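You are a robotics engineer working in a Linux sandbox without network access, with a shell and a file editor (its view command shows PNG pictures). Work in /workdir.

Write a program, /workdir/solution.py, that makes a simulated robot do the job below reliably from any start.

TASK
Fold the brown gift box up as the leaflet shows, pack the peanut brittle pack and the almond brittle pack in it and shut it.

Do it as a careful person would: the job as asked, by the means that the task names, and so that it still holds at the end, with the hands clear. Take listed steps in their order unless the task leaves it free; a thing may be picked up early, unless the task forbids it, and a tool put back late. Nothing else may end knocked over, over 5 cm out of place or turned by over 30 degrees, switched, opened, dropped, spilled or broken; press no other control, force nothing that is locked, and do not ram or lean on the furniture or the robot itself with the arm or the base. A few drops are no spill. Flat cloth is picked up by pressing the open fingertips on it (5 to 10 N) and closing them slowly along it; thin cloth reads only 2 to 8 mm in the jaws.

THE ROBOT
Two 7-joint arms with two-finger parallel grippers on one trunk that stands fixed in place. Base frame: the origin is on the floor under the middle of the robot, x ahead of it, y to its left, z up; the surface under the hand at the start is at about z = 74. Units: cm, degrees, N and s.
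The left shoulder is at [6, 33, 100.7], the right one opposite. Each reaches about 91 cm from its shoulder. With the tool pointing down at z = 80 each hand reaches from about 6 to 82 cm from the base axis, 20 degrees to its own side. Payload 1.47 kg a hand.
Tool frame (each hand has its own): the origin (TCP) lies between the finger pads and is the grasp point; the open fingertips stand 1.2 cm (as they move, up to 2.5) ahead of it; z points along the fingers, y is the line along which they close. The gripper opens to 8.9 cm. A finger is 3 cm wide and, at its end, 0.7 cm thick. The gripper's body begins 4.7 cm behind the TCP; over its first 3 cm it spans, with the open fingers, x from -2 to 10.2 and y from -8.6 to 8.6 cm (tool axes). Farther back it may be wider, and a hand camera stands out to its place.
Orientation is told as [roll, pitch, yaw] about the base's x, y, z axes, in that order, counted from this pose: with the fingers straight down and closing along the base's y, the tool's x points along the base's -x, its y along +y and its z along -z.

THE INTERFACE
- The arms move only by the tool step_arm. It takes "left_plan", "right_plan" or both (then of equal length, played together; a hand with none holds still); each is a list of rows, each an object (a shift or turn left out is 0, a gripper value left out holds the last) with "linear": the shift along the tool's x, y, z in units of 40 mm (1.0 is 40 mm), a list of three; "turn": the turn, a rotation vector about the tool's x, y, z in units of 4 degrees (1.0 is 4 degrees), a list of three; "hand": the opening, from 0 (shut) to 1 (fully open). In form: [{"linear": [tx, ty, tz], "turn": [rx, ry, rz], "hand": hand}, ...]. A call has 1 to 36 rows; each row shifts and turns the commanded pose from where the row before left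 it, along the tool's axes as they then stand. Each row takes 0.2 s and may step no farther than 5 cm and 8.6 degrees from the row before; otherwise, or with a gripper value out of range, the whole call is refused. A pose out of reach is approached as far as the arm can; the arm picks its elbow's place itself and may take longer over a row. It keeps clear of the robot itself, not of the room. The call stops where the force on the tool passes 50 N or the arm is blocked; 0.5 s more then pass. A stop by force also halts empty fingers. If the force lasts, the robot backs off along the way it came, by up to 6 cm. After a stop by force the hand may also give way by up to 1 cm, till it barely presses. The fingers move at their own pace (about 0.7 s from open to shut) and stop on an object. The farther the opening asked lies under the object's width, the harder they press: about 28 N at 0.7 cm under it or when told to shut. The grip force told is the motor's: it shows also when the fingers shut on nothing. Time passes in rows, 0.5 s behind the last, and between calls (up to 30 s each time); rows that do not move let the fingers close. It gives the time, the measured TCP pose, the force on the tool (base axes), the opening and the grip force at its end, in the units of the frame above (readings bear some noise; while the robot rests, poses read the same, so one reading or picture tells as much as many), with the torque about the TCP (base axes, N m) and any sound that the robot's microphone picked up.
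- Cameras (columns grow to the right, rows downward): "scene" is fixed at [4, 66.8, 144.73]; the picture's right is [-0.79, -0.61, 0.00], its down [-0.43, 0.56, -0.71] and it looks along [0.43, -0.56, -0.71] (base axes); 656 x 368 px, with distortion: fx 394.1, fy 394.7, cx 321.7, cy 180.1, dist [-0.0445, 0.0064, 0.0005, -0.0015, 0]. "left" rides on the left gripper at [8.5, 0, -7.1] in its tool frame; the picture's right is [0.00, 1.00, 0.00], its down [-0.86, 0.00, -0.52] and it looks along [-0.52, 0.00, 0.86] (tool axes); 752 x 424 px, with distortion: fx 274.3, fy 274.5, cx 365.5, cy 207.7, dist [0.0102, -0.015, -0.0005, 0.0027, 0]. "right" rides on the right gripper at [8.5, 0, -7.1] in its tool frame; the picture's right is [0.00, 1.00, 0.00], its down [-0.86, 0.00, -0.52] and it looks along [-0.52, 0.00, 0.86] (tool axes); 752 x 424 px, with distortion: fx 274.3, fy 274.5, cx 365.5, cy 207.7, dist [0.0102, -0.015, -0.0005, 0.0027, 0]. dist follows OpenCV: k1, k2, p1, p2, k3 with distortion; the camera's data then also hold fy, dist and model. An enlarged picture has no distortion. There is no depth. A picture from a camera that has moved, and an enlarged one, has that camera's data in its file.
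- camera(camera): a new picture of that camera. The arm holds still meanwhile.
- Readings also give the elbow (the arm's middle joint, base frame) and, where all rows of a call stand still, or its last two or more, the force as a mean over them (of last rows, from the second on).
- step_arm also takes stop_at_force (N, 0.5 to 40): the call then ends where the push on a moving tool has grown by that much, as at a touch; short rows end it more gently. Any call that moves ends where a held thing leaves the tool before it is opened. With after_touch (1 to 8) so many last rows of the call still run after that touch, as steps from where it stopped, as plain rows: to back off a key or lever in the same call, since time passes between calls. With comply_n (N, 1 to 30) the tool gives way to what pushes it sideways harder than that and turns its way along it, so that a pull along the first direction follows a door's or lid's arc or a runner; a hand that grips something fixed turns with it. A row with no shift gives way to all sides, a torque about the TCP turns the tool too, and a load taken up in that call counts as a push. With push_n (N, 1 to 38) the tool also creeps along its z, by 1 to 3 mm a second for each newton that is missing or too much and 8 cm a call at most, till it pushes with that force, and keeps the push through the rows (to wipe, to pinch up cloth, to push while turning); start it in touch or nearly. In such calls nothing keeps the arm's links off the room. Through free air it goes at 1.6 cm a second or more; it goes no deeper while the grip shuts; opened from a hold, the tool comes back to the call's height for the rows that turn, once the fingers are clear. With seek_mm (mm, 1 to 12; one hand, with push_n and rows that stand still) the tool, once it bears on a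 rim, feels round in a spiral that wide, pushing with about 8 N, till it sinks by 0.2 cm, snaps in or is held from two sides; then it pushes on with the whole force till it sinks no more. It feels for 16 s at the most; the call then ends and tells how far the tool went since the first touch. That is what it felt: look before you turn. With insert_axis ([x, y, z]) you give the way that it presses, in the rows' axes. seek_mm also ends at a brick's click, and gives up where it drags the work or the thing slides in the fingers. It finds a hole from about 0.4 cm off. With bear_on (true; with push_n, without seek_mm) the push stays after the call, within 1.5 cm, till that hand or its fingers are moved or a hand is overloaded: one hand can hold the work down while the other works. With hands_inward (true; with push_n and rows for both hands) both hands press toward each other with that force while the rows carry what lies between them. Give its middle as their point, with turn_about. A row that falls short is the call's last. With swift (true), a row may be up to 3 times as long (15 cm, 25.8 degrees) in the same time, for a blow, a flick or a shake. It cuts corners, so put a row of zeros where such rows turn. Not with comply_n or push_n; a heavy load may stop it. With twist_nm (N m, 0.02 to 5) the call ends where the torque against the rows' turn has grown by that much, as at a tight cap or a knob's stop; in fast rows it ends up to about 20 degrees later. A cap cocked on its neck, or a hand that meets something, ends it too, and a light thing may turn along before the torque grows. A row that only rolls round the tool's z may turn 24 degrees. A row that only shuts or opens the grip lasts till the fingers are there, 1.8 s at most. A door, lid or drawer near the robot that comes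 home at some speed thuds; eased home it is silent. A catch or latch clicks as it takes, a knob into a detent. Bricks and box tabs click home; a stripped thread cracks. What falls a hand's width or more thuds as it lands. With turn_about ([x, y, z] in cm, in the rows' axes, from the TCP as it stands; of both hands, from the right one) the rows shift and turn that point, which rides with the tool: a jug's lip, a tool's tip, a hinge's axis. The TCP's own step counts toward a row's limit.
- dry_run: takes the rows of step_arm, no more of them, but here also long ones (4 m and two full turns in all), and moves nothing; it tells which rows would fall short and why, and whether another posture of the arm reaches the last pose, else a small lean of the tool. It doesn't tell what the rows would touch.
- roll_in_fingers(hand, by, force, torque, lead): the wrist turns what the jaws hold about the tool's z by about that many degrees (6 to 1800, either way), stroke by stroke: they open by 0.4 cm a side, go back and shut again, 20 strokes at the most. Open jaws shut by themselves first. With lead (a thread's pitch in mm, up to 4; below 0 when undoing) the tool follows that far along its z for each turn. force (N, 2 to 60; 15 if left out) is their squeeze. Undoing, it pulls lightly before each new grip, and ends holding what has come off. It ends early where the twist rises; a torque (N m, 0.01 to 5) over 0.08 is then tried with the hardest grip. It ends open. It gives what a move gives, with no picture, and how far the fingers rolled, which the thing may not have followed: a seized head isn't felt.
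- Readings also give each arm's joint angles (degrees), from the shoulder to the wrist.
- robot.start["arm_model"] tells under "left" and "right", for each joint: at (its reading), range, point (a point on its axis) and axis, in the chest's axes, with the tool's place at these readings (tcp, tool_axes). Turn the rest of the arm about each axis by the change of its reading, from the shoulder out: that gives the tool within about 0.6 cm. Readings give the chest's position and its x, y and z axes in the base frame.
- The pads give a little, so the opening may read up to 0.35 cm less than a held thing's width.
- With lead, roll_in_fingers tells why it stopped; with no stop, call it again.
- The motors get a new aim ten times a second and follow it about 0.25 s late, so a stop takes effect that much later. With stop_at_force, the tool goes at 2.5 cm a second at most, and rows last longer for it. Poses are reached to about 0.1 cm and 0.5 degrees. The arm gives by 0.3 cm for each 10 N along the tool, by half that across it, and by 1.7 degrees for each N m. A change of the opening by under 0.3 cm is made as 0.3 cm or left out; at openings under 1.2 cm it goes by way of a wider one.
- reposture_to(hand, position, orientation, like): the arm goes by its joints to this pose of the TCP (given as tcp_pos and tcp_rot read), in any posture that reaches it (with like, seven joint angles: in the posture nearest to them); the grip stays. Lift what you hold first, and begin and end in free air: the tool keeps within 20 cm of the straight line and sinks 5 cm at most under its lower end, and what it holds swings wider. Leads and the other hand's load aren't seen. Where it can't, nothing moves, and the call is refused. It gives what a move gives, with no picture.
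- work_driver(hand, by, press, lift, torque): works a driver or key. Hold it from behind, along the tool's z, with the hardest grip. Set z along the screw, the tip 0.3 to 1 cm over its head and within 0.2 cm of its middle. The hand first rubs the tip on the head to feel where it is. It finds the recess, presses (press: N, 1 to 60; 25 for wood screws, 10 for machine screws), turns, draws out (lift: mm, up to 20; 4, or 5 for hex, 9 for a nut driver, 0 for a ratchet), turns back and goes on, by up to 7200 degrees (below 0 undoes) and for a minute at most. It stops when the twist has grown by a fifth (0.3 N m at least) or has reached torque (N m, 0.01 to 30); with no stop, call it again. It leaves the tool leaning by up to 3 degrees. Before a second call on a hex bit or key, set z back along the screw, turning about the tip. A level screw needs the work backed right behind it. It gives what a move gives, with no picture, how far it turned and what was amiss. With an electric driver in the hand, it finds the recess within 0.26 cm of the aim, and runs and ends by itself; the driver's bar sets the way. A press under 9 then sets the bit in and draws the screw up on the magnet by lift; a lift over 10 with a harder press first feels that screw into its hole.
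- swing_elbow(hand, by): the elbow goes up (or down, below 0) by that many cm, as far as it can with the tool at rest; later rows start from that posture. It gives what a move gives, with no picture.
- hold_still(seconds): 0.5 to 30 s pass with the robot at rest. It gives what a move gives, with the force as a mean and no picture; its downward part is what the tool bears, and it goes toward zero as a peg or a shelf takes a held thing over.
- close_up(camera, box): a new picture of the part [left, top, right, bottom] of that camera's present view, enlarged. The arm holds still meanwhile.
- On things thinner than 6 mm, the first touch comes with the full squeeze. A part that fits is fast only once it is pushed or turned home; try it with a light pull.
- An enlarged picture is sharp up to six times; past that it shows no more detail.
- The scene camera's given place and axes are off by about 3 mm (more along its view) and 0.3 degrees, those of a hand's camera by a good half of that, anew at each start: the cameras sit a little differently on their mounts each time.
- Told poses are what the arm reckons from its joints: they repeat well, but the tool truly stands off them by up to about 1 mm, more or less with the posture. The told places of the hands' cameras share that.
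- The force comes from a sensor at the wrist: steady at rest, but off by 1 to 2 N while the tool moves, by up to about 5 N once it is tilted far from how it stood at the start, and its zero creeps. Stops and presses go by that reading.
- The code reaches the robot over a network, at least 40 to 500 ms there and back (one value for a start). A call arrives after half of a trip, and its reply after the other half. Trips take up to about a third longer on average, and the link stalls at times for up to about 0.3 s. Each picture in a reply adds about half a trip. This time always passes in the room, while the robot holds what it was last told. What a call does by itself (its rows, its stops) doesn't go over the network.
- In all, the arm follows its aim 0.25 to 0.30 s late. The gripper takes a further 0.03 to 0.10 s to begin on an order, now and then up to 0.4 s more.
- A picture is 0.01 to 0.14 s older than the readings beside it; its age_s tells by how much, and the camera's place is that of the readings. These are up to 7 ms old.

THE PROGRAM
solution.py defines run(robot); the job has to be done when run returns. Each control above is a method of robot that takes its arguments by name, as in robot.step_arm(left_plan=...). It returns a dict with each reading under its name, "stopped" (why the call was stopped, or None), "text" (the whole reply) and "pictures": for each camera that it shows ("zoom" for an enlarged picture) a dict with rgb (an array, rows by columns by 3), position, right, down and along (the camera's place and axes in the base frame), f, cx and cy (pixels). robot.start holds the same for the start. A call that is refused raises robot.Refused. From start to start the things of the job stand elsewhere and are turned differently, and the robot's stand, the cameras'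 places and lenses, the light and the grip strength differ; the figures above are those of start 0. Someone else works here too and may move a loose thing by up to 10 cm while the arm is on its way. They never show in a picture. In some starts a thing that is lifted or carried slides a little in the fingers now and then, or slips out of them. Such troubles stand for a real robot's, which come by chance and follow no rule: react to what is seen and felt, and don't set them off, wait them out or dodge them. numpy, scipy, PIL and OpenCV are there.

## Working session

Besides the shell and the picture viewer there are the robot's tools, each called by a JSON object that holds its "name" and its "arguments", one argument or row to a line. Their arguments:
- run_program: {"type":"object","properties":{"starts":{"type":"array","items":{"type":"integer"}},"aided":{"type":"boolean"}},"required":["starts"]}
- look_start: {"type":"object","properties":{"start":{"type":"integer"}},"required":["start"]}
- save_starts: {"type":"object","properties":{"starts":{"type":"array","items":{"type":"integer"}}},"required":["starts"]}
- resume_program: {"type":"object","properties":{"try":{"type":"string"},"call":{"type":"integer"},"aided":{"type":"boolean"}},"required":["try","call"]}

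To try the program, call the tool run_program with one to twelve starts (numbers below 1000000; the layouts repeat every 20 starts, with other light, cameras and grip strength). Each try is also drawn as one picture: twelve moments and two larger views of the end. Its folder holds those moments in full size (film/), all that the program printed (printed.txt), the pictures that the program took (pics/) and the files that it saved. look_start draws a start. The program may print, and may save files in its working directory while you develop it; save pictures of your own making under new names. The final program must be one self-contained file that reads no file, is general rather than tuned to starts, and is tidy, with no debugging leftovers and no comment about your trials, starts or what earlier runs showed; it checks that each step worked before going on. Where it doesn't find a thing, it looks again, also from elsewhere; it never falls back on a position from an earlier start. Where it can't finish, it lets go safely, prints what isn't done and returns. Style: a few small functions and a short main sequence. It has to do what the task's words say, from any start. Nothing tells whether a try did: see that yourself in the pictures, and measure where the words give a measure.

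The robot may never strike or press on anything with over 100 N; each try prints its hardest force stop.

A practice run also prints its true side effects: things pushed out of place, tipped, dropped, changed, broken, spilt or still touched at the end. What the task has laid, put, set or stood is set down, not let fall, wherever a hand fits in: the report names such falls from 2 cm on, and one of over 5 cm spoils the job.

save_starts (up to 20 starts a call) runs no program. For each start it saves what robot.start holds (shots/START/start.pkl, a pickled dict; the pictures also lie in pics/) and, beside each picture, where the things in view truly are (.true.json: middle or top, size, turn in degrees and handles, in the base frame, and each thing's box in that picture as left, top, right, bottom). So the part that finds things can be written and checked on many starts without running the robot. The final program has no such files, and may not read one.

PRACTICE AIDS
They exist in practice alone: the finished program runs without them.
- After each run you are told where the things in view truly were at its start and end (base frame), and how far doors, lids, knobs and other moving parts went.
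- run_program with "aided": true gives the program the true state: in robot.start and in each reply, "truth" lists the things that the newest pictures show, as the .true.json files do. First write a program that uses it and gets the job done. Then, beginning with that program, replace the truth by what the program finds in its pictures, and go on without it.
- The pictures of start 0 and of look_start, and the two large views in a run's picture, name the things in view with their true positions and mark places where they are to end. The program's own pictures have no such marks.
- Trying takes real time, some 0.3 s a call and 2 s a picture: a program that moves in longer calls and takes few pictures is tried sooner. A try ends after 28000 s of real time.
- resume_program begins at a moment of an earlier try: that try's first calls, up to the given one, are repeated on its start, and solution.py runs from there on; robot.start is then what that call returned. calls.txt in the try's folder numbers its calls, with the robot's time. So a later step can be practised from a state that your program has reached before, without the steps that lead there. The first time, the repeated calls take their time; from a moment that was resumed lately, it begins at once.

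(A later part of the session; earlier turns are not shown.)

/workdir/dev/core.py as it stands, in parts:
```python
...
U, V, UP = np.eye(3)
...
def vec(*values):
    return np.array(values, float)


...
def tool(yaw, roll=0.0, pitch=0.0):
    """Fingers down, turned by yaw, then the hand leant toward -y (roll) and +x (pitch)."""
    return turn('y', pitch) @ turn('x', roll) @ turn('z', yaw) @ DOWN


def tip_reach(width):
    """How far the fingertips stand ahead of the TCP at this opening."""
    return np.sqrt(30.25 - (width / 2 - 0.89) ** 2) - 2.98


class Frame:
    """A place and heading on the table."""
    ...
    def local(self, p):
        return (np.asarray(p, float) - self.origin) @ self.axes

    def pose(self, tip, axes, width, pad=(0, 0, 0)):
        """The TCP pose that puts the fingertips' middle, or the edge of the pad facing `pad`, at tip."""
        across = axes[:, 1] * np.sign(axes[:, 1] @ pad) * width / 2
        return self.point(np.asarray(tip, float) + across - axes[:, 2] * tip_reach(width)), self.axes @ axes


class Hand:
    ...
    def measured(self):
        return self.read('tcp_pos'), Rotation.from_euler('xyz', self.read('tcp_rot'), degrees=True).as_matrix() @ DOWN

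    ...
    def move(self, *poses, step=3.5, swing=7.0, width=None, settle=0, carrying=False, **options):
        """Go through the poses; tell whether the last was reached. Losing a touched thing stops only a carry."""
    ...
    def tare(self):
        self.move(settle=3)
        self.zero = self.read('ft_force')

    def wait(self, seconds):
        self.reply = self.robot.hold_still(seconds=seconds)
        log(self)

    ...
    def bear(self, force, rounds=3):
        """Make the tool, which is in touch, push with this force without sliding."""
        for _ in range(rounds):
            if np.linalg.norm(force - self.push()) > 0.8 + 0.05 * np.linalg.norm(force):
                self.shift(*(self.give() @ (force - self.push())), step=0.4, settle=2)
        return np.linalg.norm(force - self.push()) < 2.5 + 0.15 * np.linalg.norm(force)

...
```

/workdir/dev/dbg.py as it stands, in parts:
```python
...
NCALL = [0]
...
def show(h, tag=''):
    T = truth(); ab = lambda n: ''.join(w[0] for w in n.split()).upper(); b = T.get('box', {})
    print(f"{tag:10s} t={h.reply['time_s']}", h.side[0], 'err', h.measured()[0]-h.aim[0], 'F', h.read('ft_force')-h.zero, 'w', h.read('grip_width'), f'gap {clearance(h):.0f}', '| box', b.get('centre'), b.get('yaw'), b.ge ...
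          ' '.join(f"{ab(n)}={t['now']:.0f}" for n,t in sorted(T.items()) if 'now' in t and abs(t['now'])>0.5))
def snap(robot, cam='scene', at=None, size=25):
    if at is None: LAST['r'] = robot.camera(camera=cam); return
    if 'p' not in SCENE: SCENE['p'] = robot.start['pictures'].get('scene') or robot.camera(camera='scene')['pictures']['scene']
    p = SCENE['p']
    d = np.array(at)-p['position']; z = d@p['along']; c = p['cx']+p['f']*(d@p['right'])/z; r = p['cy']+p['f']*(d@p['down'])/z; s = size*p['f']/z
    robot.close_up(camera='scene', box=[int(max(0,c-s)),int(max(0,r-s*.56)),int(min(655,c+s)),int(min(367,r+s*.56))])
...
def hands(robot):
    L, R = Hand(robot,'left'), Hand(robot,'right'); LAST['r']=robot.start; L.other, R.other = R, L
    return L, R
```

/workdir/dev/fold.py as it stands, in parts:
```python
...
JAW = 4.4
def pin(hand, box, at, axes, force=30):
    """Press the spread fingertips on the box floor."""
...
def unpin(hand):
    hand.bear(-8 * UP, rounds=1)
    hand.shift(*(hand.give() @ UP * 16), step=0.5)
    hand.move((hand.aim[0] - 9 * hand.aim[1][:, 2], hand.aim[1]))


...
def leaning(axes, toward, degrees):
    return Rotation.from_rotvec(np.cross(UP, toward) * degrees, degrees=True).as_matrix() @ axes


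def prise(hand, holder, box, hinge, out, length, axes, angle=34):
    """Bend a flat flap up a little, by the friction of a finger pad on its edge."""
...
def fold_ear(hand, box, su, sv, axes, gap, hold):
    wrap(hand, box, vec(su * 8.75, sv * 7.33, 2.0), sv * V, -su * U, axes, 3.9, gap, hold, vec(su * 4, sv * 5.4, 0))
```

```bash
cd /workdir; cat dev/dbg.py; cat dev/fold.py; echo ------; cat dev/e1.py; echo -----; cat dev/e2.py; cat dev/m4.py
```

```text
import pickle
np.set_printoptions(precision=2, suppress=True, linewidth=200)
LAST = {}
NCALL = [0]
DATA = []
def log(h):
    r = h.reply; LAST['r'] = r; NCALL[0] += 1
    if r.get('truth'): LAST['t'] = r['truth']
    extra = [l for l in r['text'].split('\n') if any(k in l for k in ('reach','sound','click','heard','left the','slid'))]
    if (r['stopped'] and 'stop_at' not in str(r['stopped'])) or extra: print('   !!', r['time_s'], h.side, r['stopped'], extra)
def rec(h):
    DATA.append(dict(side=h.side, aim=h.aim, meas=h.measured(), F=h.read('ft_force')-h.zero, T=h.read('wrist_torque'), q=h.read('joint angles')))
def dump(robot):
    pickle.dump((DATA, robot.start.get('arm_model')), open('data.pkl','wb'))
def truth():
    t = LAST['r'].get('truth') or LAST.get('t') or []
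    if isinstance(t, dict): t = t['things']
    return {x['name'].replace('brown gift box','').strip() or 'box': x for x in t}
def true_frame():
    T = truth(); c = np.array(T['box']['centre'][:2]); yaw = T['box']['yaw']
    if 'lid' in T and abs(T['lid']['now'])<40 and 'front wall' in T:
        d = np.array(T['lid']['pivot'][:2]) - T['front wall']['pivot'][:2]
        yaw = (yaw + ((np.degrees(np.arctan2(d[1], d[0]))-90-yaw+180)%360-180)*0.6)
    return Frame(c[0], c[1], yaw)
def show(h, tag=''):
    T = truth(); ab = lambda n: ''.join(w[0] for w in n.split()).upper(); b = T.get('box', {})
    print(f"{tag:10s} t={h.reply['time_s']}", h.side[0], 'err', h.measured()[0]-h.aim[0], 'F', h.read('ft_force')-h.zero, 'w', h.read('grip_width'), f'gap {clearance(h):.0f}', '| box', b.get('centre'), b.get('yaw'), b.get('tilt'),
          ' '.join(f"{ab(n)}={t['now']:.0f}" for n,t in sorted(T.items()) if 'now' in t and abs(t['now'])>0.5))
def snap(robot, cam='scene', at=None, size=25):
    if at is None: LAST['r'] = robot.camera(camera=cam); return
    if 'p' not in SCENE: SCENE['p'] = robot.start['pictures'].get('scene') or robot.camera(camera='scene')['pictures']['scene']
    p = SCENE['p']
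    d = np.array(at)-p['position']; z = d@p['along']; c = p['cx']+p['f']*(d@p['right'])/z; r = p['cy']+p['f']*(d@p['down'])/z; s = size*p['f']/z
    robot.close_up(camera='scene', box=[int(max(0,c-s)),int(max(0,r-s*.56)),int(min(655,c+s)),int(min(367,r+s*.56))])
SCENE = {}
def arm_model(robot): return robot.start.get('arm_model') or {'left': {'at': [39.52, -15.84, -14.57, 119.68, -4.05, 75.72, -153.41], 'range': [[-175.0, 175.0], [-116.0, 118.0], [-175.0, 175.0], [-3.0, 181.0], [-175.0, 175.0], [-95.0, 178.0], [-175.0, 175.0]], 'point': [[6.0, 33.0, 0.0], [6.0, 33.0, 0.0], [-0.17, 38.09, 28.19], [4.44, 36.0, 29.57], [36.1, 20.84, 28.61], [36.1, 20.84, 28.61], [42.9, 17.45, 18.91]], 'axis': [[0.0, 0.0, -1.0], [0.6364, 0.7714, 0.0], [0.2106, -0.1737, -0.962], [0.4292, 0.9006, -0.0687], [-0.8674, 0.4322, 0.2467], [0.4459, 0.8951, -0.0002], [0.0002, 0.0001, 1.0]], 'slides': [False, False, False, False, False, False, False], 'tcp': [42.9, 17.45, 3.93], 'tool_axes': [[-1.0, -0.0019, 0.0002], [-0.0019, 1.0, -0.0001], [-0.0002, -0.0001, -1.0]]}, 'right': {'at': [80.71, -29.89, -48.45, 123.31, -22.39, 78.45, -138.96], 'range': [[-175.0, 175.0], [-116.0, 118.0], [-175.0, 175.0], [-3.0, 181.0], [-175.0, 175.0], [-95.0, 178.0], [-175.0, 175.0]], 'point': [[6.0, -33.0, 0.0], [6.0, -33.0, 0.0], [3.64, -47.41, 25.4], [8.01, -45.06, 27.14], [36.34, -24.31, 27.31], [36.34, -24.31, 27.31], [42.07, -19.32, 17.61]], 'axis': [[0.0, 0.0, 1.0], [-0.9869, 0.1615, 0.0], [-0.0805, -0.4917, 0.867], [-0.5497, 0.7475, 0.3729], [0.7391, 0.6433, -0.2], [-0.6566, 0.7543, -0.0003], [0.0004, 0.0, -1.0]], 'slides': [False, False, False, False, False, False, False], 'tcp': [42.08, -19.32, 2.63], 'tool_axes': [[-1.0, -0.0001, -0.0004], [-0.0001, 1.0, 0.0], [0.0004, 0.0, -1.0]]}}

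def capsules(reply, side, model):
    spin, off, A, P = np.eye(3), np.zeros(3), [], []
    for axis, point, by in zip(model['axis'], model['point'], np.array(reply[side+'_joint angles'])-model['at']):
        A.append(spin@axis); P.append(spin@point+off); st = Rotation.from_rotvec(A[-1]*by, degrees=True).as_matrix()
        spin, off = st@spin, st@(off-P[-1])+P[-1]
    tcp = spin@model['tcp']+off; ax = Rotation.from_euler('xyz', reply[side+'_tcp_rot'], degrees=True).as_matrix()@DOWN
    x,y,z = ax.T; w = 2.2+reply[side+'_grip_width']/2
    return [(P[1],P[3],5.5),(P[3],P[5],4.5),(P[5]-6*A[5],P[5]+6*A[5],4.2),(P[5],P[6]-9*z,4.3),(P[6]-10*z,tcp-9*z,4.2),(tcp-7*z-w*y,tcp-7*z+w*y,2),(tcp+8.5*x-8*z,tcp+3*x-12*z,2),
            (tcp+1*z+(w-2)*y,tcp-5*z+(w-1)*y,1.3),(tcp+1*z-(w-2)*y,tcp-5*z-(w-1)*y,1.3)]
def clearance(h):
    M = arm_model(h.robot); t = np.linspace(0,1,12)[:,None]
    a, b = [capsules(h.reply, s, M[s]) for s in ('left','right')]
    return min(np.linalg.norm((p+(q-p)*t)[:,None]-(u+(v-u)*t)[None],axis=2).min()-r-s for p,q,r in a for u,v,s in b)
def hands(robot):
    L, R = Hand(robot,'left'), Hand(robot,'right'); LAST['r']=robot.start; L.other, R.other = R, L
    return L, R

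CARD = 0.3
JAW = 4.4


def pin(hand, box, at, axes, force=30):
    """Press the spread fingertips on the box floor."""
    low = CARD + abs(axes[2, 0]) * 1.5
    hand.move(box.pose((*at, 8), axes, 6), width=6)
    hand.move(box.pose((*at, low + 0.6), axes, 6))
    hand.tare()
    hand.move(box.pose((*at, low), axes, 6), step=0.4, settle=1)
    if not (hand.touch(-UP, 0.8) and hand.bear(-force * UP)):
        raise Trouble('the box could not be held down')


def unpin(hand):
    hand.bear(-8 * UP, rounds=1)
    hand.shift(*(hand.give() @ UP * 16), step=0.5)
    hand.move((hand.aim[0] - 9 * hand.aim[1][:, 2], hand.aim[1]))


def arc(hinge, start, toward, radii, angles):
    """Points round a crease."""
    return [hinge + r * (start * np.cos(a) + toward * np.sin(a)) for r, a in np.broadcast(radii, np.radians(angles))]


def leaning(axes, toward, degrees):
    return Rotation.from_rotvec(np.cross(UP, toward) * degrees, degrees=True).as_matrix() @ axes


def prise(hand, holder, box, hinge, out, length, axes, angle=34):
    """Bend a flat flap up a little, by the friction of a finger pad on its edge."""
    edge, way, force = hinge + out * length, box.axes @ -out, max(62 / length, 5)
    at = lambda gap, height: box.pose(edge + gap * out + height * UP, axes, FULL, -out)
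    holder.bear(-34 * UP - way * force / 2); show(holder,'brace')
    hand.move(at(0.6, 7), width=FULL)
    hand.move(at(0.6, 0.6))
    hand.tare()
    hand.move(at(0.6, 0.15), step=0.4, settle=1)
    hand.touch(-UP, 0.8, force=1.2, step=0.08); show(hand,'table')
    hand.shift(*(way * 0.45), step=0.3, settle=1)
    hand.touch(way, 1.2, force=4); show(hand,'edge')
    hand.bear(way * force - 1.2 * UP); show(hand,'bear')
    print('   edge off', box.local(hand.measured()[0]) - box.local(at(0, 0)[0]))
    angles, give = np.linspace(4, angle, 9), hand.give()
    start = hand.aim[0] - give @ way * force
    pushes = np.add(arc(0, -out, -UP, force, angles), arc(0, UP, -out, 16 / length, angles))
    hand.move(*[(start + box.axes @ (p - edge) + give @ box.axes @ push, hand.aim[1])
                for p, push in zip(arc(hinge, out, UP, length, angles), pushes)], step=1.5); show(hand,'flick')
    hand.move(at(0.9, 0.55 * length), step=1.5); show(hand,'off')


def raise_flap(hand, holder, box, hinge, out, length, yaw, angle, hold):
    """Fold a flat flap up to this angle and let it spring back."""
    axes = leaning(tool(yaw), out, 3.3)
    at = lambda radii, angles: [box.pose(p, axes, JAW, -out) for p in arc(hinge + 0.25 * UP, out, UP, length + np.array(radii), angles)]
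    prise(hand, holder, box, hinge, out, length, axes)
    hand.move(*at([1.5], 25), width=JAW, settle=2)
    hand.move(*at([0.8, 0], 0))
    hand.move(*at([-0.45, -0.6, -0.75, -0.95, -1.15, -1.35], [4, 10, 18, 29, 45, 60]), step=length / 6); show(hand,'under')
    hand.move(*at(-1.35, np.linspace(75, angle, 5))); show(hand,'over')
    hand.wait(hold); show(hand,'held')
    hand.move(*at([-1.2, -1.2, -1, 0], np.linspace(angle, 45, 5)[1:]))
    hand.shift(0, 0, 6); show(hand,'back')


def wrap(hand, frame, hinge, start, toward, axes, radius, gap, hold, lead, width=5.8):
    """Push a flap round its crease with one finger, then squeeze it against its panel, which the other one backs."""
    corner = start * 1.5 * abs(start @ axes[:, 0])
    tips = [hinge + lead] + [p + corner - n * CARD / 2 - toward * 0.7 * (n @ toward > 0.2) for p, n in zip(
        arc(hinge, start, toward, radius, range(0, 121, 15)), arc(0, toward, -start, 1, range(0, 121, 15)))]
    path = [frame.pose(tip, axes, width, -toward) for tip in tips]
    away = lambda pose: (pose[0] - 6 * pose[1][:, 2], pose[1])
    hand.move(away(path[0]), width=width)
    hand.move(path[0])
    hand.move(*path[1:], step=0.9); show(hand,'round')
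    hand.move(frame.pose(hinge - start * 3 - toward * CARD / 2, axes, gap, toward), width=gap, step=0.8, settle=1); show(hand,'squeeze')
    hand.wait(hold); show(hand,'held')
    hand.move(path[-1], width=width, settle=1)
    hand.move(away(hand.aim), settle=1); show(hand,'rest')


def fold_ear(hand, box, su, sv, axes, gap, hold):
    wrap(hand, box, vec(su * 8.75, sv * 7.33, 2.0), sv * V, -su * U, axes, 3.9, gap, hold, vec(su * 4, sv * 5.4, 0))
------
def run(robot):
    L, R = hands(robot)
    box = true_frame()
    L.swing_to(box.pose((0,12,22), tool(270), FULL), 270)
    R.swing_to(box.pose((0,-10,18), tool(90,33), 6), -270)
    pin(R, box, (0,-3), tool(90,33)); show(R,'pin')
    L.move(box.pose((10,8,12), tool(270), FULL))
    raise_flap(L, R, box, vec(8.6,2.5,0), U, 4.45, 270, 160, 6)
    L.move(box.pose((10,9,10), tool(270), FULL), box.pose((-10,9,10), tool(270), FULL))
    raise_flap(L, R, box, vec(-8.6,2.5,0), -U, 4.45, 270, 156, 6)
    R.bear(-20*UP)
    print('CALL', NCALL)
-----
def run(robot):
    L, R = hands(robot)
    box = Frame(47.9,19.1,3.0)
    show(L,'start')
    L.bear(-30*UP); show(L,'pin')
    def at(x, z, lean, k):
        f = vec(0,np.cos(np.radians(lean)),np.sin(np.radians(lean)))
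        return box.pose(vec(0,-7.65-x,z)+(1.5-k)*f, tool(90,lean), 0)
    R.move(at(0,11,0,3),at(6,11,0,3), width=0)
    R.move(at(6,5.8,0,3)); show(R,'lead')
    path = [(1.5,6.1,0,3),(-0.3,6.2,0,3),(-0.8,5.6,0,3),(-1.1,4.9,0,3),(-1.3,4.2,0,3),(-1.6,3.5,0,3),(-1.9,2.9,0,3)]
    for i,p in enumerate(path):
        R.move(at(*p), step=1); show(R,'%.1f,%.1f,%.0f'%p[:3])
        if np.linalg.norm(R.push())>28: break
    snap(robot,'right')
    R.wait(3); show(R,'held')
    print('CALL', NCALL)
    path = [(-2.0,4.8,0,3),(-0.5,4.9,0,0),(-1.6,4.7,0,0),(-2.2,4,0,0),(-2.6,3,0,0),(-2.4,2.2,0,0),(-1.9,1.5,0,0),(-1.3,1.1,0,0),(-0.8,0.9,0,0),(-0.4,0.8,0,0)]
    for i,p in enumerate(path):
        R.move(at(*p), step=1); show(R,'%.1f,%.1f,%.0f'%p[:3])
        if np.linalg.norm(R.push())>28: break
    snap(robot,'right')
    R.wait(2); show(R,'held')
    R.move(at(-1.8,max(p[1],1.5),0,0), at(-1.8,9,0,0)); show(R,'up')
    snap(robot,'left')
    print('CALL', NCALL)
import cv2,numpy as np,glob,sys,os
d=sorted(glob.glob('/workdir/runs/*'))[-1] if len(sys.argv)<2 or sys.argv[1]=='-' else glob.glob(f'/workdir/runs/{sys.argv[1]}*')[0]
f=sorted(glob.glob(d+'/pics/*.png'))
f=[x for x in f if not os.path.basename(x).startswith('000')]
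if len(sys.argv)>2: f=[f[int(i)] for i in sys.argv[2].split(',')]
f=f[-6:]
im=[]
for x in f:
    i=cv2.resize(cv2.imread(x),(752,424)); i=np.clip(i.astype(float)*min(1.8,215/np.percentile(i,90)),0,255).astype('uint8')
    cv2.putText(i,os.path.basename(x),(5,20),0,0.6,(0,255,255),2); im.append(i)
if len(im)%2: im.append(im[0]*0)
cv2.imwrite('/workdir/dev/a.jpg',np.vstack([np.hstack(im[k:k+2]) for k in range(0,len(im),2)]))
```

```bash
cd /workdir; ls runs/033_start4 runs/033_start4/pics runs/036_start4/pics; cat runs/033_start4/printed.txt | tail -40; cat runs/036_start4/printed.txt | tail -30; ls pics
```

```text
runs/033_start4:
calls.txt
film
film.png
pics
printed.txt
solution.py

runs/033_start4/pics:
187_right.json
187_right.png
192_right.json
192_right.png
196_right.json
196_right.png
199_right.json
199_right.png
204_right.json
204_right.png
207_left.json
207_left.png

runs/036_start4/pics:
000_left.json
000_left.png
000_right.json
000_right.png
000_scene.json
000_scene.png
start      t=234.2 l err [0. 0. 0.] F [-2.   5.5 33.7] w 6.4 gap 13 | box [47.9, 19.1, 74.1] 3.0 0 FW=50 IW=10 LBE=89 LFE=89 LS=77 RBE=90 RFE=89 RS=75 WT=5
pin        t=235.4 l err [-0.03 -0.33 -0.08] F [ 0.7  0.6 30.1] w 6.32 gap 13 | box [47.9, 19.1, 74.1] 3.0 0 FW=50 IW=10 LBE=89 LFE=89 LS=77 RBE=90 RFE=89 RS=75 WT=5
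lead       t=241.5 r err [ 0.11  0.01 -0.01] F [-0.9 -0.3 -0.3] w 0.0 gap 19 | box [47.9, 19.1, 74.1] 3.0 0 FW=50 IW=10 LBE=89 LFE=89 LS=77 RBE=90 RFE=89 RS=75 WT=5
3.0,8.0,30 t=243.4 r err [-0.01  0.01  0.02] F [-1.1 -0.8 -0.8] w 0.0 gap 15 | box [47.9, 19.1, 74.1] 3.0 0 FW=64 IW=10 LBE=89 LFE=89 LS=77 RBE=90 RFE=89 RS=75 WT=5
-0.8,8.6,30 t=245.6 r err [-0.   -0.01  0.06] F [-1.3 -1.2  0. ] w 0.0 gap 12 | box [47.9, 19.1, 74.1] 3.0 0 FW=89 IW=11 LBE=89 LFE=89 LS=77 RBE=90 RFE=89 RS=75 WT=7
-2.2,8.8,30 t=246.6 r err [ 0.08 -0.06  0.  ] F [-0.7 -1.8 -0.1] w 0.0 gap 11 | box [47.9, 19.1, 74.1] 3.0 0 FW=93 IW=15 LBE=89 LFE=101 LS=77 RBE=90 RFE=100 RS=75 WT=11
-2.2,8.8,30 t=247.6 r err [ 0.01 -0.09  0.06] F [-1.2 -1.9  0.5] w 0.0 gap 9 | box [47.9, 19.1, 74.1] 3.0 0 FW=93 IW=16 LBE=89 LFE=103 LS=77 RBE=90 RFE=101 RS=75 WT=11
-2.5,8.4,30 t=248.5 r err [ 0.03 -0.02  0.23] F [-1.4 -1.7  2.2] w 0.0 gap 9 | box [47.9, 19.1, 74.1] 3.0 0 FW=93 IW=19 LBE=89 LFE=103 LS=77 RBE=90 RFE=101 RS=75 WT=14
-3.4,7.5,30 t=249.4 r err [0.04 0.09 0.34] F [-1.  -0.6  3.5] w 0.0 gap 8 | box [47.9, 19.1, 74.1] 3.0 0 FW=94 IW=26 LBE=89 LFE=108 LS=77 RBE=90 RFE=105 RS=75 WT=22
-2.8,5.6,28 t=250.4 r err [0.05 0.14 0.55] F [-2.1 -1.4  6.4] w 0.0 gap 7 | box [47.9, 19.1, 74.1] 3.0 0 FW=95 IW=28 LBE=89 LFE=111 LS=77 RBE=90 RFE=108 RS=75 WT=35
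-3.0,4.7,20 t=251.4 r err [0.08 0.15 0.91] F [-3.7 -3.6 11.4] w 0.0 gap 7 | box [47.9, 19.1, 74.1] 3.0 0 FW=95 IW=28 LBE=89 LFE=115 LS=78 RBE=90 RFE=114 RS=78 WT=45
-3.0,3.8,12 t=252.5 r err [0.1  0.17 1.63] F [-8.6 -8.1 22.9] w 0.0 gap 6 | box [47.9, 19.1, 74.1] 3.0 0 FW=95 IW=31 LBE=89 LFE=116 LS=79 RBE=90 RFE=116 RS=79 WT=46
-2.8,3.1,5 t=253.3 r err [0.08 0.37 2.25] F [-10.3  -8.4  29.4] w 0.0 gap 6 | box [47.9, 19.1, 74.1] 3.0 0 FW=94 IW=38 LBE=89 LFE=116 LS=80 RBE=90 RFE=116 RS=80 WT=44
-2.6,2.3,0 t=254.1 r err [0.07 0.47 2.86] F [-11.9  -8.1  37.2] w 0.0 gap 5 | box [47.9, 19.1, 74.1] 3.0 0 FW=94 IW=47 LBE=89 LFE=116 LS=80 RBE=90 RFE=116 RS=80 WT=40
-2.1,1.7,0 t=254.9 r err [0.04 0.96 3.43] F [-12.9  -4.8  42.3] w 0.0 gap 5 | box [47.9, 19.1, 74.1] 3.0 0 FW=94 IW=47 LBE=89 LFE=116 LS=81 RBE=90 RFE=116 RS=81 WT=42
   !! 256.2 right stopped in row 1 (right hand): the arm was blocked; the commanded pose is now the measured one []
-1.6,1.3,0 t=256.2 r err [0. 0. 0.] F [-1.1 -1.9  4.1] w 0.0 gap 5 | box [48.0, 19.1, 74.1] 3.0 0 FW=93 IW=44 LBE=89 LFE=110 LS=82 RBE=90 RFE=109 RS=82 WT=45
   !! 257.1 right stopped in row 1 (left hand): the held thing left the tool; the commanded pose is now the measured one ['stopped in row 1 (left hand): the held thing left the tool; the commanded pose is now the measured one']
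-0.9,1.2,0 t=258.9 r err [-0.14  0.36  0.01] F [-0.7  2.8  0. ] w 0.0 gap 6 | box [48.0, 18.8, 74.1] 2.0 0 FW=89 IW=113 LBE=89 LFE=90 LS=88 RBE=90 RFE=90 RS=88 WT=54
-0.6,1.1,0 t=259.7 r err [-0.16  0.42 -0.03] F [-1.5  3.   0.2] w 0.0 gap 6 | box [48.0, 18.8, 74.1] 2.0 0 FW=90 IW=117 LBE=89 LFE=90 LS=88 RBE=90 RFE=90 RS=88 WT=54
held       t=262.4 r err [-0.14  0.34 -0.03] F [-0.7  3.2 -0.7] w 0.0 gap 6 | box [48.0, 18.8, 74.1] 2.0 0 FW=90 IW=118 LBE=89 LFE=90 LS=88 RBE=90 RFE=90 RS=88 WT=54
up         t=264.5 r err [-0.03  0.01 -0.13] F [ 0.   0.4 -0.7] w 0.0 gap 6 | box [48.0, 18.8, 74.1] 2.0 0 FW=54 IW=66 LBE=89 LFE=88 LS=81 RBE=90 RFE=87 RS=79 WT=28
CALL [22]
pin        t=22.2 r err [0.77 0.43 2.21] F [ 0.4  0.7 29.5] w 6.37 gap 18 | box [48.0, 19.1, 74.1] 3.0 0 
brace      t=26.5 r err [0.24 0.72 2.4 ] F [-5.4  1.5 33.3] w 6.37 gap 13 | box [48.0, 19.1, 74.1] 3.0 0 
table      t=37.6 l err [-0.06  0.08  0.22] F [-0.5  0.3  2.7] w 8.88 gap 4 | box [48.0, 19.1, 74.1] 3.0 0 
edge       t=41.2 l err [0.18 0.06 0.22] F [ 5.2 -0.2  1.3] w 8.88 gap 4 | box [48.0, 19.1, 74.1] 3.0 0 
bear       t=43.8 l err [0.78 0.23 0.52] F [14.3  0.8  0.2] w 8.91 gap 4 | box [48.0, 19.1, 74.1] 3.0 0 
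   edge off [ 0.02  0.12 -0.06]
flick      t=46.1 l err [0.87 0.2  0.66] F [13.7  1.6  3.9] w 8.91 gap 4 | box [48.0, 19.1, 74.1] 3.0 0 RS=33
off        t=47.9 l err [-0.   -0.01  0.01] F [-0.3  0.   0.1] w 8.88 gap 4 | box [48.0, 19.1, 74.1] 3.0 0 RS=11
under      t=52.3 l err [0.38 0.09 0.38] F [5.4 0.  2.5] w 4.48 gap 5 | box [48.0, 19.1, 74.1] 3.0 0 RS=65
over       t=53.9 l err [0.66 0.04 0.86] F [ 3.2  0.9 11. ] w 4.48 gap 4 | box [48.0, 19.1, 74.1] 3.0 0 RBE=-4 RFE=-4 RS=137
held       t=60.4 l err [0.54 0.02 0.75] F [3.  0.5 9.4] w 4.43 gap 4 | box [48.0, 19.1, 74.1] 3.0 0 RBE=-12 RFE=-12 RS=140
back       t=62.9 l err [0.02 0.02 0.08] F [-0.2 -0.1  0.1] w 4.35 gap 8 | box [48.0, 19.1, 74.1] 3.0 0 RS=82
brace      t=70.1 r err [1.53 0.39 2.79] F [ 5.  -1.2 35.5] w 6.51 gap 13 | box [48.0, 19.1, 74.1] 3.0 0 RS=82
table      t=79.8 l err [0.14 0.01 0.13] F [0.6 1.2 2.1] w 8.88 gap 3 | box [48.0, 19.1, 74.1] 3.0 0 RS=82
edge       t=82.1 l err [-0.04 -0.    0.11] F [-4.1 -1.3  2.8] w 8.88 gap 3 | box [48.0, 19.1, 74.1] 3.0 0 RS=82
bear       t=83.5 l err [-0.67  0.12 -0.29] F [-12.7  -0.9   0.4] w 8.91 gap 3 | box [48.0, 19.1, 74.1] 3.0 0 RS=82
   edge off [ 0.    0.03 -0.02]
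flick      t=85.9 l err [-0.5   0.07 -0.18] F [-11.3  -0.6   1.3] w 8.91 gap 4 | box [48.0, 19.1, 74.1] 3.0 0 LS=32 RS=82
off        t=86.9 l err [0.15 0.1  0.06] F [0.3 0.  0.1] w 8.83 gap 4 | box [48.0, 19.1, 74.1] 3.0 0 LS=10 RS=82
under      t=91.2 l err [-0.09  0.06  0.11] F [-5.1 -0.4  2.1] w 4.48 gap 5 | box [48.0, 19.1, 74.1] 3.0 0 LS=69 RS=82
over       t=92.8 l err [-0.16  0.05  0.65] F [-10.4   2.2  16.1] w 4.64 gap 4 | box [48.0, 19.1, 74.1] 3.0 0 LBE=-11 LFE=-11 LS=141 RS=82
held       t=99.4 l err [-0.09  0.04  0.56] F [-8.9  1.8 14.2] w 4.59 gap 4 | box [48.0, 19.1, 74.1] 3.0 0 LBE=-20 LFE=-20 LS=143 RS=82
back       t=101.7 l err [0.   0.02 0.16] F [ 0.1  0.2 -0.1] w 4.4 gap 6 | box [48.0, 19.1, 74.1] 3.0 0 LBE=-7 LFE=-7 LS=84 RS=82
CALL [61]
```

View /workdir/start0/pics/000_scene.png

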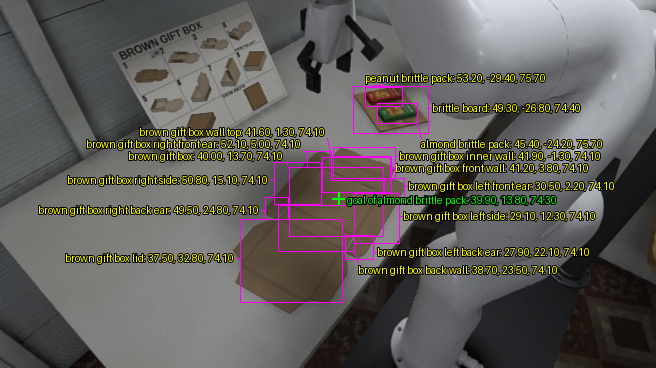

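```bash
cd /workdir; sed -n '/^def run/,$p' runs/025_start4/solution.py; sed -n '/^def run/,$p' runs/028_start4/solution.py;  sed -n '/^def run/,$p' runs/033_start4/solution.py; grep -E "round|squeeze|held|rest" runs/025_start4/printed.txt | tail -16
```

```text
def run(robot):
    L, R = hands(robot)
    box = true_frame()
    L.swing_to(box.pose((0,12,22), tool(270), FULL), 270)
    R.swing_to(box.pose((0,-10,18), tool(90,33), 6), -270)
    pin(R, box, (0,-3), tool(90,33)); show(R,'pin')
    L.move(box.pose((10,8,12), tool(270), FULL))
    raise_flap(L, R, box, vec(8.6,2.5,0), U, 4.45, 270, 146, 6)
    L.move(box.pose((10,9,10), tool(270), FULL), box.pose((-10,9,10), tool(270), FULL))
    raise_flap(L, R, box, vec(-8.6,2.5,0), -U, 4.45, 270, 142, 6)
    R.bear(-20*UP)
    print('CALL', NCALL)
    fold_ear(L, box, -1, 1, tool(270,-15), 2.2, 3)
    fold_ear(L, box, 1, 1, tool(270,-15), 2.2, 3)
    unpin(R); R.move(box.pose((0,-14,12), tool(90,15), 0)); show(R,'unpin')
    pin(L, box, (0,2), tool(270,-30), 20); show(L,'pin')
    print('CALL', NCALL)
    fold_ear(R, box, -1, -1, tool(90,15), 2.2, 3)
    fold_ear(R, box, 1, -1, tool(90,15), 2.2, 3)
    R.move(box.pose((0,-15,12), tool(180), 0))
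    print('CALL', NCALL)
    snap(robot,'right')
    raise_flap(R, L, box, vec(0,-7.65,0), -V, 9.3, 180, 100, 2)
    snap(robot,'right')
    snap(robot,'scene',box.point((0,0,2)),25)
def run(robot):
    L, R = hands(robot)
    box = Frame(47.9,19.2,3.0)
    show(L,'start')
    out = -V
    unpin(L)
    pin(L, box, (0,2.5), tool(270,-35), 30); show(L,'pin')
    prise(R, L, box, vec(0,-12.5,0), out, 4.45, leaning(tool(180), out, 3.3), 48)
    print('CALL', NCALL)
    at = lambda x, z, lean, w=JAW: box.pose((0,-7.65-x,z), leaning(tool(180), out, lean), w, V)
    R.move(at(10.5,2.5,10), width=JAW, settle=1)
    R.move(at(10,0.35,10)); show(R,'low')
    path = [(9.1,0.4,10),(8.2,1.2,20),(7.1,1.8,30),(5.9,2.2,35)] + [(6.3*np.cos(np.radians(a)), 6.3*np.sin(np.radians(a)), 35-(a-20)/4) for a in (30,40,55,70,85,100)]
    for p in path:
        R.move(at(*p), step=1); show(R,'%.1f,%.1f'%p[:2])
    snap(robot,'right')
    R.wait(2)
    R.move(at(3,6,15),at(6,5,15)); show(R,'back')
    R.move(at(6,11,10)); show(R,'up')
    snap(robot,'right')
    print('CALL', NCALL)
def run(robot):
    L, R = hands(robot)
    box = Frame(47.9,19.1,3.0)
    show(L,'start')
    L.bear(-30*UP); show(L,'pin')
    def at(x, z, lean, k):
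        f = vec(0,np.cos(np.radians(lean)),np.sin(np.radians(lean)))
        return box.pose(vec(0,-7.65-x,z)+(1.5-k)*f, tool(90,lean), 0)
    R.move(box.pose((0,-16,13), tool(180), 0), width=0)
    R.move(at(8,12,30,3))
    R.move(at(8,6.5,30,3)); show(R,'lead')
    path = [(3,8,30,3),(-0.8,8.6,30,3),(-2.2,8.8,30,3),(-2.2,8.8,30,1.3)]
    path += [(*chain(84,t,4.1),30,1.3) for t in (50,65)]
    path += [(*chain(84,t,2.8)-vec(0,.4),l,0) for t,l in ((80,28),(95,20),(110,12),(125,5))]
    path += [(*chain(f,t,s)-vec(0,.3),0,0) for f,t,s in ((86,140,3),(88,155,3.1),(90,168,3.2),(90,180,3.2))]
    path += [(-0.6,1.1,0,0)]
    for i,p in enumerate(path):
        R.move(at(*p), step=1); show(R,'%.1f,%.1f,%.0f'%p[:3])
        if i in (3,7,10,12,14): snap(robot,'right')
    R.wait(2); show(R,'held')
    R.move(at(-1.8,1.5,0,0), at(-1.8,9,0,0)); show(R,'up')
    snap(robot,'left')
    print('CALL', NCALL)
held       t=115.6 l err [0.09 0.1  0.06] F [-2.5  0.7 -0.1] w 2.27 gap 6 | box [47.9, 19.1, 74.1] 3.0 0 LBE=155 LFE=-1 LS=90 RBE=-1 RFE=-1 RS=79
rest       t=117.8 l err [0.03 0.07 0.09] F [-0.5  0.   0. ] w 5.89 gap 12 | box [47.9, 19.1, 74.1] 3.0 0 LBE=89 LFE=-1 LS=77 RBE=-1 RFE=-1 RS=79
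round      t=125.5 l err [0.05 0.02 0.12] F [-0.8  0.7  0.2] w 5.89 gap 9 | box [47.9, 19.1, 74.1] 3.0 0 LBE=89 LFE=-1 LS=77 RBE=118 RFE=-1 RS=80
squeeze    t=127.1 l err [0.09 0.08 0.12] F [-0.3  0.7  0.5] w 2.19 gap 7 | box [47.9, 19.1, 74.1] 3.0 0 LBE=89 LFE=-1 LS=77 RBE=158 RFE=-1 RS=87
held       t=130.7 l err [0.08 0.11 0.11] F [ 0.2  0.9 -0.5] w 2.19 gap 7 | box [47.9, 19.1, 74.1] 3.0 0 LBE=89 LFE=-1 LS=77 RBE=157 RFE=-1 RS=87
rest       t=132.8 l err [-0.01  0.17  0.19] F [-0.3  0.1 -0.2] w 5.81 gap 12 | box [47.9, 19.1, 74.1] 3.0 0 LBE=89 LFE=-1 LS=77 RBE=90 RFE=-1 RS=76
   !! 135.0 right stopped in row 5 (right hand): the held thing left the tool; the commanded pose is now the measured one ['stopped in row 5 (right hand): the held thing left the tool; the commanded pose is now the measured one']
round      t=158.6 r err [0.13 0.06 0.01] F [ 0.6  0.  -0.5] w 5.67 gap 7 | box [47.9, 19.2, 74.1] 3.0 0 LBE=89 LFE=118 LS=82 RBE=90 RFE=-1 RS=76
squeeze    t=160.2 r err [ 0.05  0.02 -0.05] F [-0.5  0.2 -0.5] w 2.24 gap 5 | box [47.9, 19.2, 74.1] 3.0 0 LBE=89 LFE=156 LS=89 RBE=90 RFE=-1 RS=76
held       t=163.7 r err [ 0.08  0.01 -0.05] F [-0.9  1.2 -0.4] w 2.24 gap 5 | box [47.9, 19.2, 74.1] 3.0 0 LBE=89 LFE=156 LS=90 RBE=90 RFE=-1 RS=76
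rest       t=165.9 r err [ 0.1   0.01 -0.02] F [ 0.4  0.5 -0.5] w 5.83 gap 11 | box [47.9, 19.2, 74.1] 3.0 0 LBE=89 LFE=89 LS=77 RBE=90 RFE=-1 RS=76
round      t=174.7 r err [ 0.04 -0.07 -0.11] F [ 0.1 -0.1 -0.7] w 5.83 gap 8 | box [47.9, 19.2, 74.1] 3.0 0 LBE=89 LFE=89 LS=77 RBE=90 RFE=116 RS=79
squeeze    t=176.3 r err [ 0.04  0.01 -0.07] F [ 0.7  0.3 -0.6] w 2.27 gap 6 | box [47.9, 19.2, 74.1] 3.0 0 LBE=89 LFE=89 LS=77 RBE=90 RFE=156 RS=87
held       t=179.8 r err [ 0.04 -0.03 -0.1 ] F [ 0.5  0.5 -0.8] w 2.27 gap 6 | box [47.9, 19.2, 74.1] 3.0 0 LBE=89 LFE=89 LS=77 RBE=90 RFE=156 RS=87
rest       t=182.0 r err [ 0.11 -0.09 -0.07] F [ 0.3  0.3 -0.7] w 5.75 gap 11 | box [47.9, 19.2, 74.1] 3.0 0 LBE=89 LFE=89 LS=77 RBE=90 RFE=89 RS=76
held       t=214.9 r err [ 0.07  0.01 -0.04] F [0.2 0.1 0.2] w 4.43 gap 4 | box [47.9, 19.2, 74.1] 3.0 0 LBE=89 LFE=89 LS=77 RBE=90 RFE=89 RS=76
```

```bash
cd /workdir; cat > dev/e2.py <<'EOF'
def nudge(hand, box, su, v, yaw):
    axes = tool(yaw)
    at = lambda u, z: box.pose((su*u, v, z), axes, JAW, -su*U)
    hand.move(at(10.3, 8), width=JAW)
    hand.move(at(10.3, 3), at(8.55, 3), settle=2); show(hand,'nudge')
    hand.move(at(10.3, 3), at(10.3, 8), step=1); show(hand,'nudged')

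def run(robot):
    L, R = hands(robot)
    box = Frame(48.0,19.1,3.0)
    fold_ear(L, box, -1, 1, tool(270,-15), 2.2, 3)
    fold_ear(L, box, 1, 1, tool(270,-15), 2.2, 3)
    unpin(R); R.move(box.pose((0,-14,12), tool(90,15), 0)); show(R,'unpin')
    pin(L, box, (0,2.5), tool(270,-35), 20); show(L,'pin')
    print('CALL', NCALL)
    fold_ear(R, box, -1, -1, tool(90,15), 2.2, 3)
    fold_ear(R, box, 1, -1, tool(90,15), 2.2, 3)
    print('CALL', NCALL)
    nudge(R, box, 1, -4.5, 90)
    nudge(R, box, -1, -4.5, 90)
    print('CALL', NCALL)
    snap(robot,'right')
EOF
cat dev/core.py dev/dbg.py dev/fold.py dev/e2.py > solution.py
```

```text
(no output)
```

{"name": "resume_program", "arguments": {
  "try": "runs/036_start4",
  "call": 61,
  "aided": true
}}

```text
start 4: the program ran to its end; ended at 192 s after 48 calls; force stops 0; side effects: gift box is still touched; picture: runs/037_start4/film.png
truly, at the start (base frame, cm): brown gift box middle [48.0, 19.1, 74.1], turned 3.0 degrees; peanut brittle pack middle [43.7, -24.6, 75.7], turned 22.0 degrees; brown gift box inside top [48.0, 19.2, 74.3], turned 3.0 degrees; almond brittle pack middle [52.4, -21.2, 75.7], turned 22.0 degrees; brittle board middle [48.1, -22.9, 74.4], turned 22.0 degrees; brown gift box left side middle [37.1, 18.5, 74.1], turned to 0.0 degrees (shut 90.0, open 0.0); brown gift box front wall middle [48.5, 9.2, 74.1], turned to -0.0 degrees (shut 90.0, open 0.0); brown gift box left front ear middle [37.6, 8.4, 74.1], turned to -0.0 degrees (shut 90.0, open 0.0); brown gift box wall top middle [48.6, 6.6, 74.1], turned to -0.0 degrees (shut 90.0, open 0.0); brown gift box back wall middle [47.5, 29.0, 74.1], turned to -0.0 degrees (shut 90.0, open 0.0); brown gift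 box left back ear middle [36.6, 28.4, 74.1], turned to 0.0 degrees (shut 90.0, open 0.0); brown gift box inner wall middle [48.8, 4.0, 74.1], turned to 0.0 degrees (shut 90.0, open 0.0); brown gift box right side middle [58.9, 19.6, 74.1], turned to 0.0 degrees (shut 90.0, open 0.0); brown gift box right front ear middle [59.4, 9.5, 74.1], turned to -0.0 degrees (shut 90.0, open 0.0); brown gift box right back ear middle [58.4, 29.5, 74.1], turned to 0.0 degrees (shut 90.0, open 0.0); brown gift box lid middle [47.0, 38.4, 74.1], turned to 0.0 degrees (shut 90.0, open 0.0)
truly, at the end (base frame, cm): brown gift box middle [47.9, 19.3, 74.1], turned 3.0 degrees; peanut brittle pack middle [43.7, -24.6, 75.7], turned 22.0 degrees; brown gift box inside top [47.9, 19.4, 74.3], turned 3.0 degrees; almond brittle pack middle [52.4, -21.2, 75.7], turned 22.0 degrees; brown gift box back wall middle [47.4, 29.2, 74.2], turned to 0.0 degrees (shut 90.0, open 0.0); brown gift box left back ear middle [41.2, 26.3, 76.6], turned to 89.6 degrees (shut 90.0, open 0.0); brown gift box right back ear middle [53.9, 26.9, 76.7], turned to 89.6 degrees (shut 90.0, open 0.0); brown gift box left front ear middle [42.2, 11.6, 76.7], turned to 89.1 degrees (shut 90.0, open 0.0); brown gift box left side middle [39.0, 18.8, 76.4], turned to 84.1 degrees (shut 90.0, open 0.0); brown gift box right side middle [56.8, 19.7, 76.4], turned to 82.1 degrees (shut 90.0, open 0.0); brown gift box right front ear middle [54.4, 12.2, 76.8], turned to 89.3 degrees (shut 90.0, open 0.0); brown gift box front wall middle [48.4, 9.4, 74.2], turned to 0.0 degrees (shut 90.0, open 0.0); brown gift box wall top middle [48.5, 6.8, 74.2], turned to -0.0 degrees (shut 90.0, open 0.0); brown gift box lid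 middle [46.9, 38.6, 74.2], turned to -0.0 degrees (shut 90.0, open 0.0); brown gift box inner wall middle [48.6, 4.2, 74.2], turned to -0.0 degrees (shut 90.0, open 0.0); brown gift box right lid wing middle [56.8, 39.4, 74.2], turned to 0.0 degrees (shut 90.0, open 0.0)
truly, parts that move: brown gift box left side turns from 90 (shut) to 0 (open) degrees: 0 at the start, 0 to 143.1 on the way, 84.1 at the end; brown gift box front wall turns from 90 (shut) to 0 (open) degrees: -0 at the start, -0 to -0 on the way, 0 at the end; brown gift box left front ear turns from 90 (shut) to 0 (open) degrees: -0 at the start, -19.9 to 155.6 on the way, 89.1 at the end; brown gift box wall top turns from 90 (shut) to 0 (open) degrees: -0 at the start, -0 to -0 on the way, -0 at the end; brown gift box back wall turns from 90 (shut) to 0 (open) degrees: -0 at the start, -0 to -0 on the way, 0 at the end; brown gift box left back ear turns from 90 (shut) to 0 (open) degrees: 0 at the start, -19.8 to 156.9 on the way, 89.6 at the end; brown gift box inner wall turns from 90 (shut) to 0 (open) degrees: 0 at the start, 0 to 0 on the way, -0 at the end; brown gift box right side turns from 90 (shut) to 0 (open) degrees: 0 at the start, 0 to 140 on the way, 82.1 at the end
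x [48.0, 19.1, 74.1] 3.0 0 LBE=90 LFE=-7 LS=80 RBE=157 RS=88
rest       t=134.2 l err [ 0.01  0.02 -0.  ] F [-0.1  0.  -0.2] w 5.83 gap 12 | box [48.0, 19.1, 74.1] 3.0 0 LBE=90 LFE=-7 LS=80 RBE=90 RS=79
   !! 136.9 right stopped in row 3 (right hand): the held thing left the tool; the commanded pose is now the measured one ['stopped in row 3 (right hand): the held thing left the tool; the commanded pose is now the measured one']
unpin      t=140.8 r err [ 0.02 -0.07 -0.06] F [-0.5  0.1 -0.8] w 6.05 gap 19 | box [47.8, 19.3, 74.2] 3.0 0 LBE=90 LFE=-7 LS=80 RBE=90 RS=79
pin        t=150.7 l err [0.47 0.02 0.96] F [-1.6  0.1 21.2] w 6.05 gap 18 | box [47.8, 19.3, 74.1] 3.0 0 LBE=90 LFE=-7 LS=80 RBE=90 RS=79
CALL [27]
round      t=157.8 r err [ 0.   -0.02  0.02] F [-0.4 -0.9 -0.4] w 5.75 gap 8 | box [47.8, 19.3, 74.1] 3.0 0 LBE=90 LFE=115 LS=83 RBE=90 RS=79
squeeze    t=159.6 r err [-0.03 -0.04  0.04] F [-2.  -0.5 -0.6] w 2.19 gap 6 | box [47.8, 19.3, 74.1] 3.0 0 LBE=90 LFE=156 LS=89 RBE=90 RS=79
held       t=163.1 r err [-0.01 -0.04  0.04] F [-2.2  0.5 -0.5] w 2.19 gap 6 | box [47.8, 19.3, 74.1] 3.0 0 LBE=90 LFE=156 LS=90 RBE=90 RS=79
rest       t=165.3 r err [ 0.04 -0.08  0.02] F [-0.7 -0.3 -0.6] w 5.81 gap 11 | box [47.8, 19.3, 74.1] 3.0 0 LBE=90 LFE=89 LS=80 RBE=90 RS=79
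round      t=173.2 r err [-0.08 -0.04  0.03] F [-0.5 -0.9 -0.4] w 5.81 gap 8 | box [47.8, 19.3, 74.1] 3.0 0 LBE=90 LFE=89 LS=80 RBE=90 RFE=116 RS=83
squeeze    t=174.8 r err [-0.02 -0.04  0.05] F [-0.1 -0.6 -0.4] w 2.24 gap 6 | box [47.9, 19.3, 74.1] 3.0 0 LBE=90 LFE=89 LS=80 RBE=90 RFE=156 RS=87
held       t=178.3 r err [-0.02 -0.08  0.01] F [-0.4 -0.4 -0.6] w 2.24 gap 6 | box [47.9, 19.3, 74.1] 3.0 0 LBE=90 LFE=89 LS=80 RBE=90 RFE=156 RS=87
rest       t=180.5 r err [ 0.02 -0.09  0.04] F [-0.7 -0.3 -0.7] w 5.83 gap 11 | box [47.9, 19.3, 74.1] 3.0 0 LBE=90 LFE=89 LS=80 RBE=90 RFE=89 RS=79
CALL [41]
nudge      t=183.3 r err [-0.04 -0.12  0.01] F [ 1.9  0.5 -0.4] w 4.48 gap 6 | box [47.9, 19.3, 74.1] 3.0 0 LBE=90 LFE=89 LS=80 RBE=90 RFE=89 RS=92
nudged     t=185.5 r err [ 0.01 -0.08  0.01] F [-0.1  0.1 -0.8] w 4.43 gap 8 | box [47.9, 19.3, 74.1] 3.0 0 LBE=90 LFE=89 LS=80 RBE=90 RFE=89 RS=82
nudge      t=189.4 r err [-0.16 -0.01 -0.06] F [-4.  -0.7  1.1] w 4.48 gap 5 | box [47.9, 19.3, 74.1] 3.0 0 LBE=90 LFE=89 LS=92 RBE=90 RFE=89 RS=82
nudged     t=191.4 r err [ 0.   -0.09 -0.02] F [-0.2  0.1 -0.6] w 4.43 gap 8 | box [47.9, 19.3, 74.1] 3.0 0 LBE=90 LFE=89 LS=84 RBE=90 RFE=89 RS=82
CALL [47]
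```

```bash
cd /workdir; cat >> dev/fold.py <<'EOF'


def nudge(hand, box, su, v, yaw):
    """Push a side upright once more."""
    at = lambda u, z: box.pose((su * u, v, z), tool(yaw), JAW, -su * U)
    hand.move(at(10.3, 8), width=JAW)
    hand.move(at(10.3, 3), at(8.55, 3), settle=2)
    hand.move(at(10.3, 3), at(10.3, 8), step=1); show(hand,'nudged')


def raise_front(hand, holder, box):
    """Lift the front wall, with its top and the inner wall still in line, against the ears."""
    at = lambda x, z, lean: box.pose((0, -7.65 - x, z), leaning(tool(180), -V, lean), JAW, V)
    prise(hand, holder, box, vec(0, -12.5, 0), -V, 4.45, leaning(tool(180), -V, 3.3), 48)
    hand.move(at(10.5, 2.5, 10), width=JAW, settle=1)
    hand.move(at(10, 0.35, 10))
    rise = [(6.3 * np.cos(np.radians(a)), 6.3 * np.sin(np.radians(a)), 40 - a / 4) for a in (30, 40, 55, 70, 85, 95)]
    hand.move(*[at(*p) for p in [(9.1, 0.4, 10), (8.2, 1.2, 20), (7.1, 1.8, 30), (5.9, 2.2, 35)] + rise], step=0.7); show(hand,'raised')
    hand.wait(1)
    hand.move(at(3, 6, 15), at(6, 5, 15), at(6, 11, 10)); show(hand,'front')
EOF
cat > dev/e2.py <<'EOF'
def run(robot):
    L, R = hands(robot)
    box = Frame(47.9,19.3,3.0)
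    R.move(box.pose((0,-15,12), tool(180), 0))
    raise_front(R, L, box)
    L.bear(-25*UP)
    print('CALL', NCALL)
    at = lambda x, z: box.pose((4, -7.65-x-1.5, z), tool(90), 0)
    R.move(at(7.5,12), width=0)
    R.move(at(7.5,6.5)); R.tare()
    for p in [(3,7.5),(-0.5,8.3),(-2.2,7.6),(-2.8,6.4),(-2.6,5.5),(-2.4,5.0)]:
        R.move(at(*p), step=1); show(R,'%.1f,%.1f'%p)
    for f in (12,18,24,30):
        R.bear(-f*UP+box.axes@V*2, rounds=2); show(R,'bear'); print(box.local(R.measured()[0])-UP*tip_reach(0))
    snap(robot,'left')
    print('CALL', NCALL)
EOF
cat dev/core.py dev/dbg.py dev/fold.py dev/e2.py > solution.py; tail -3 runs/037_start4/calls.txt
```

```text
107 189.4 s step_arm
108 191.4 s step_arm
109 191.5 s camera
```

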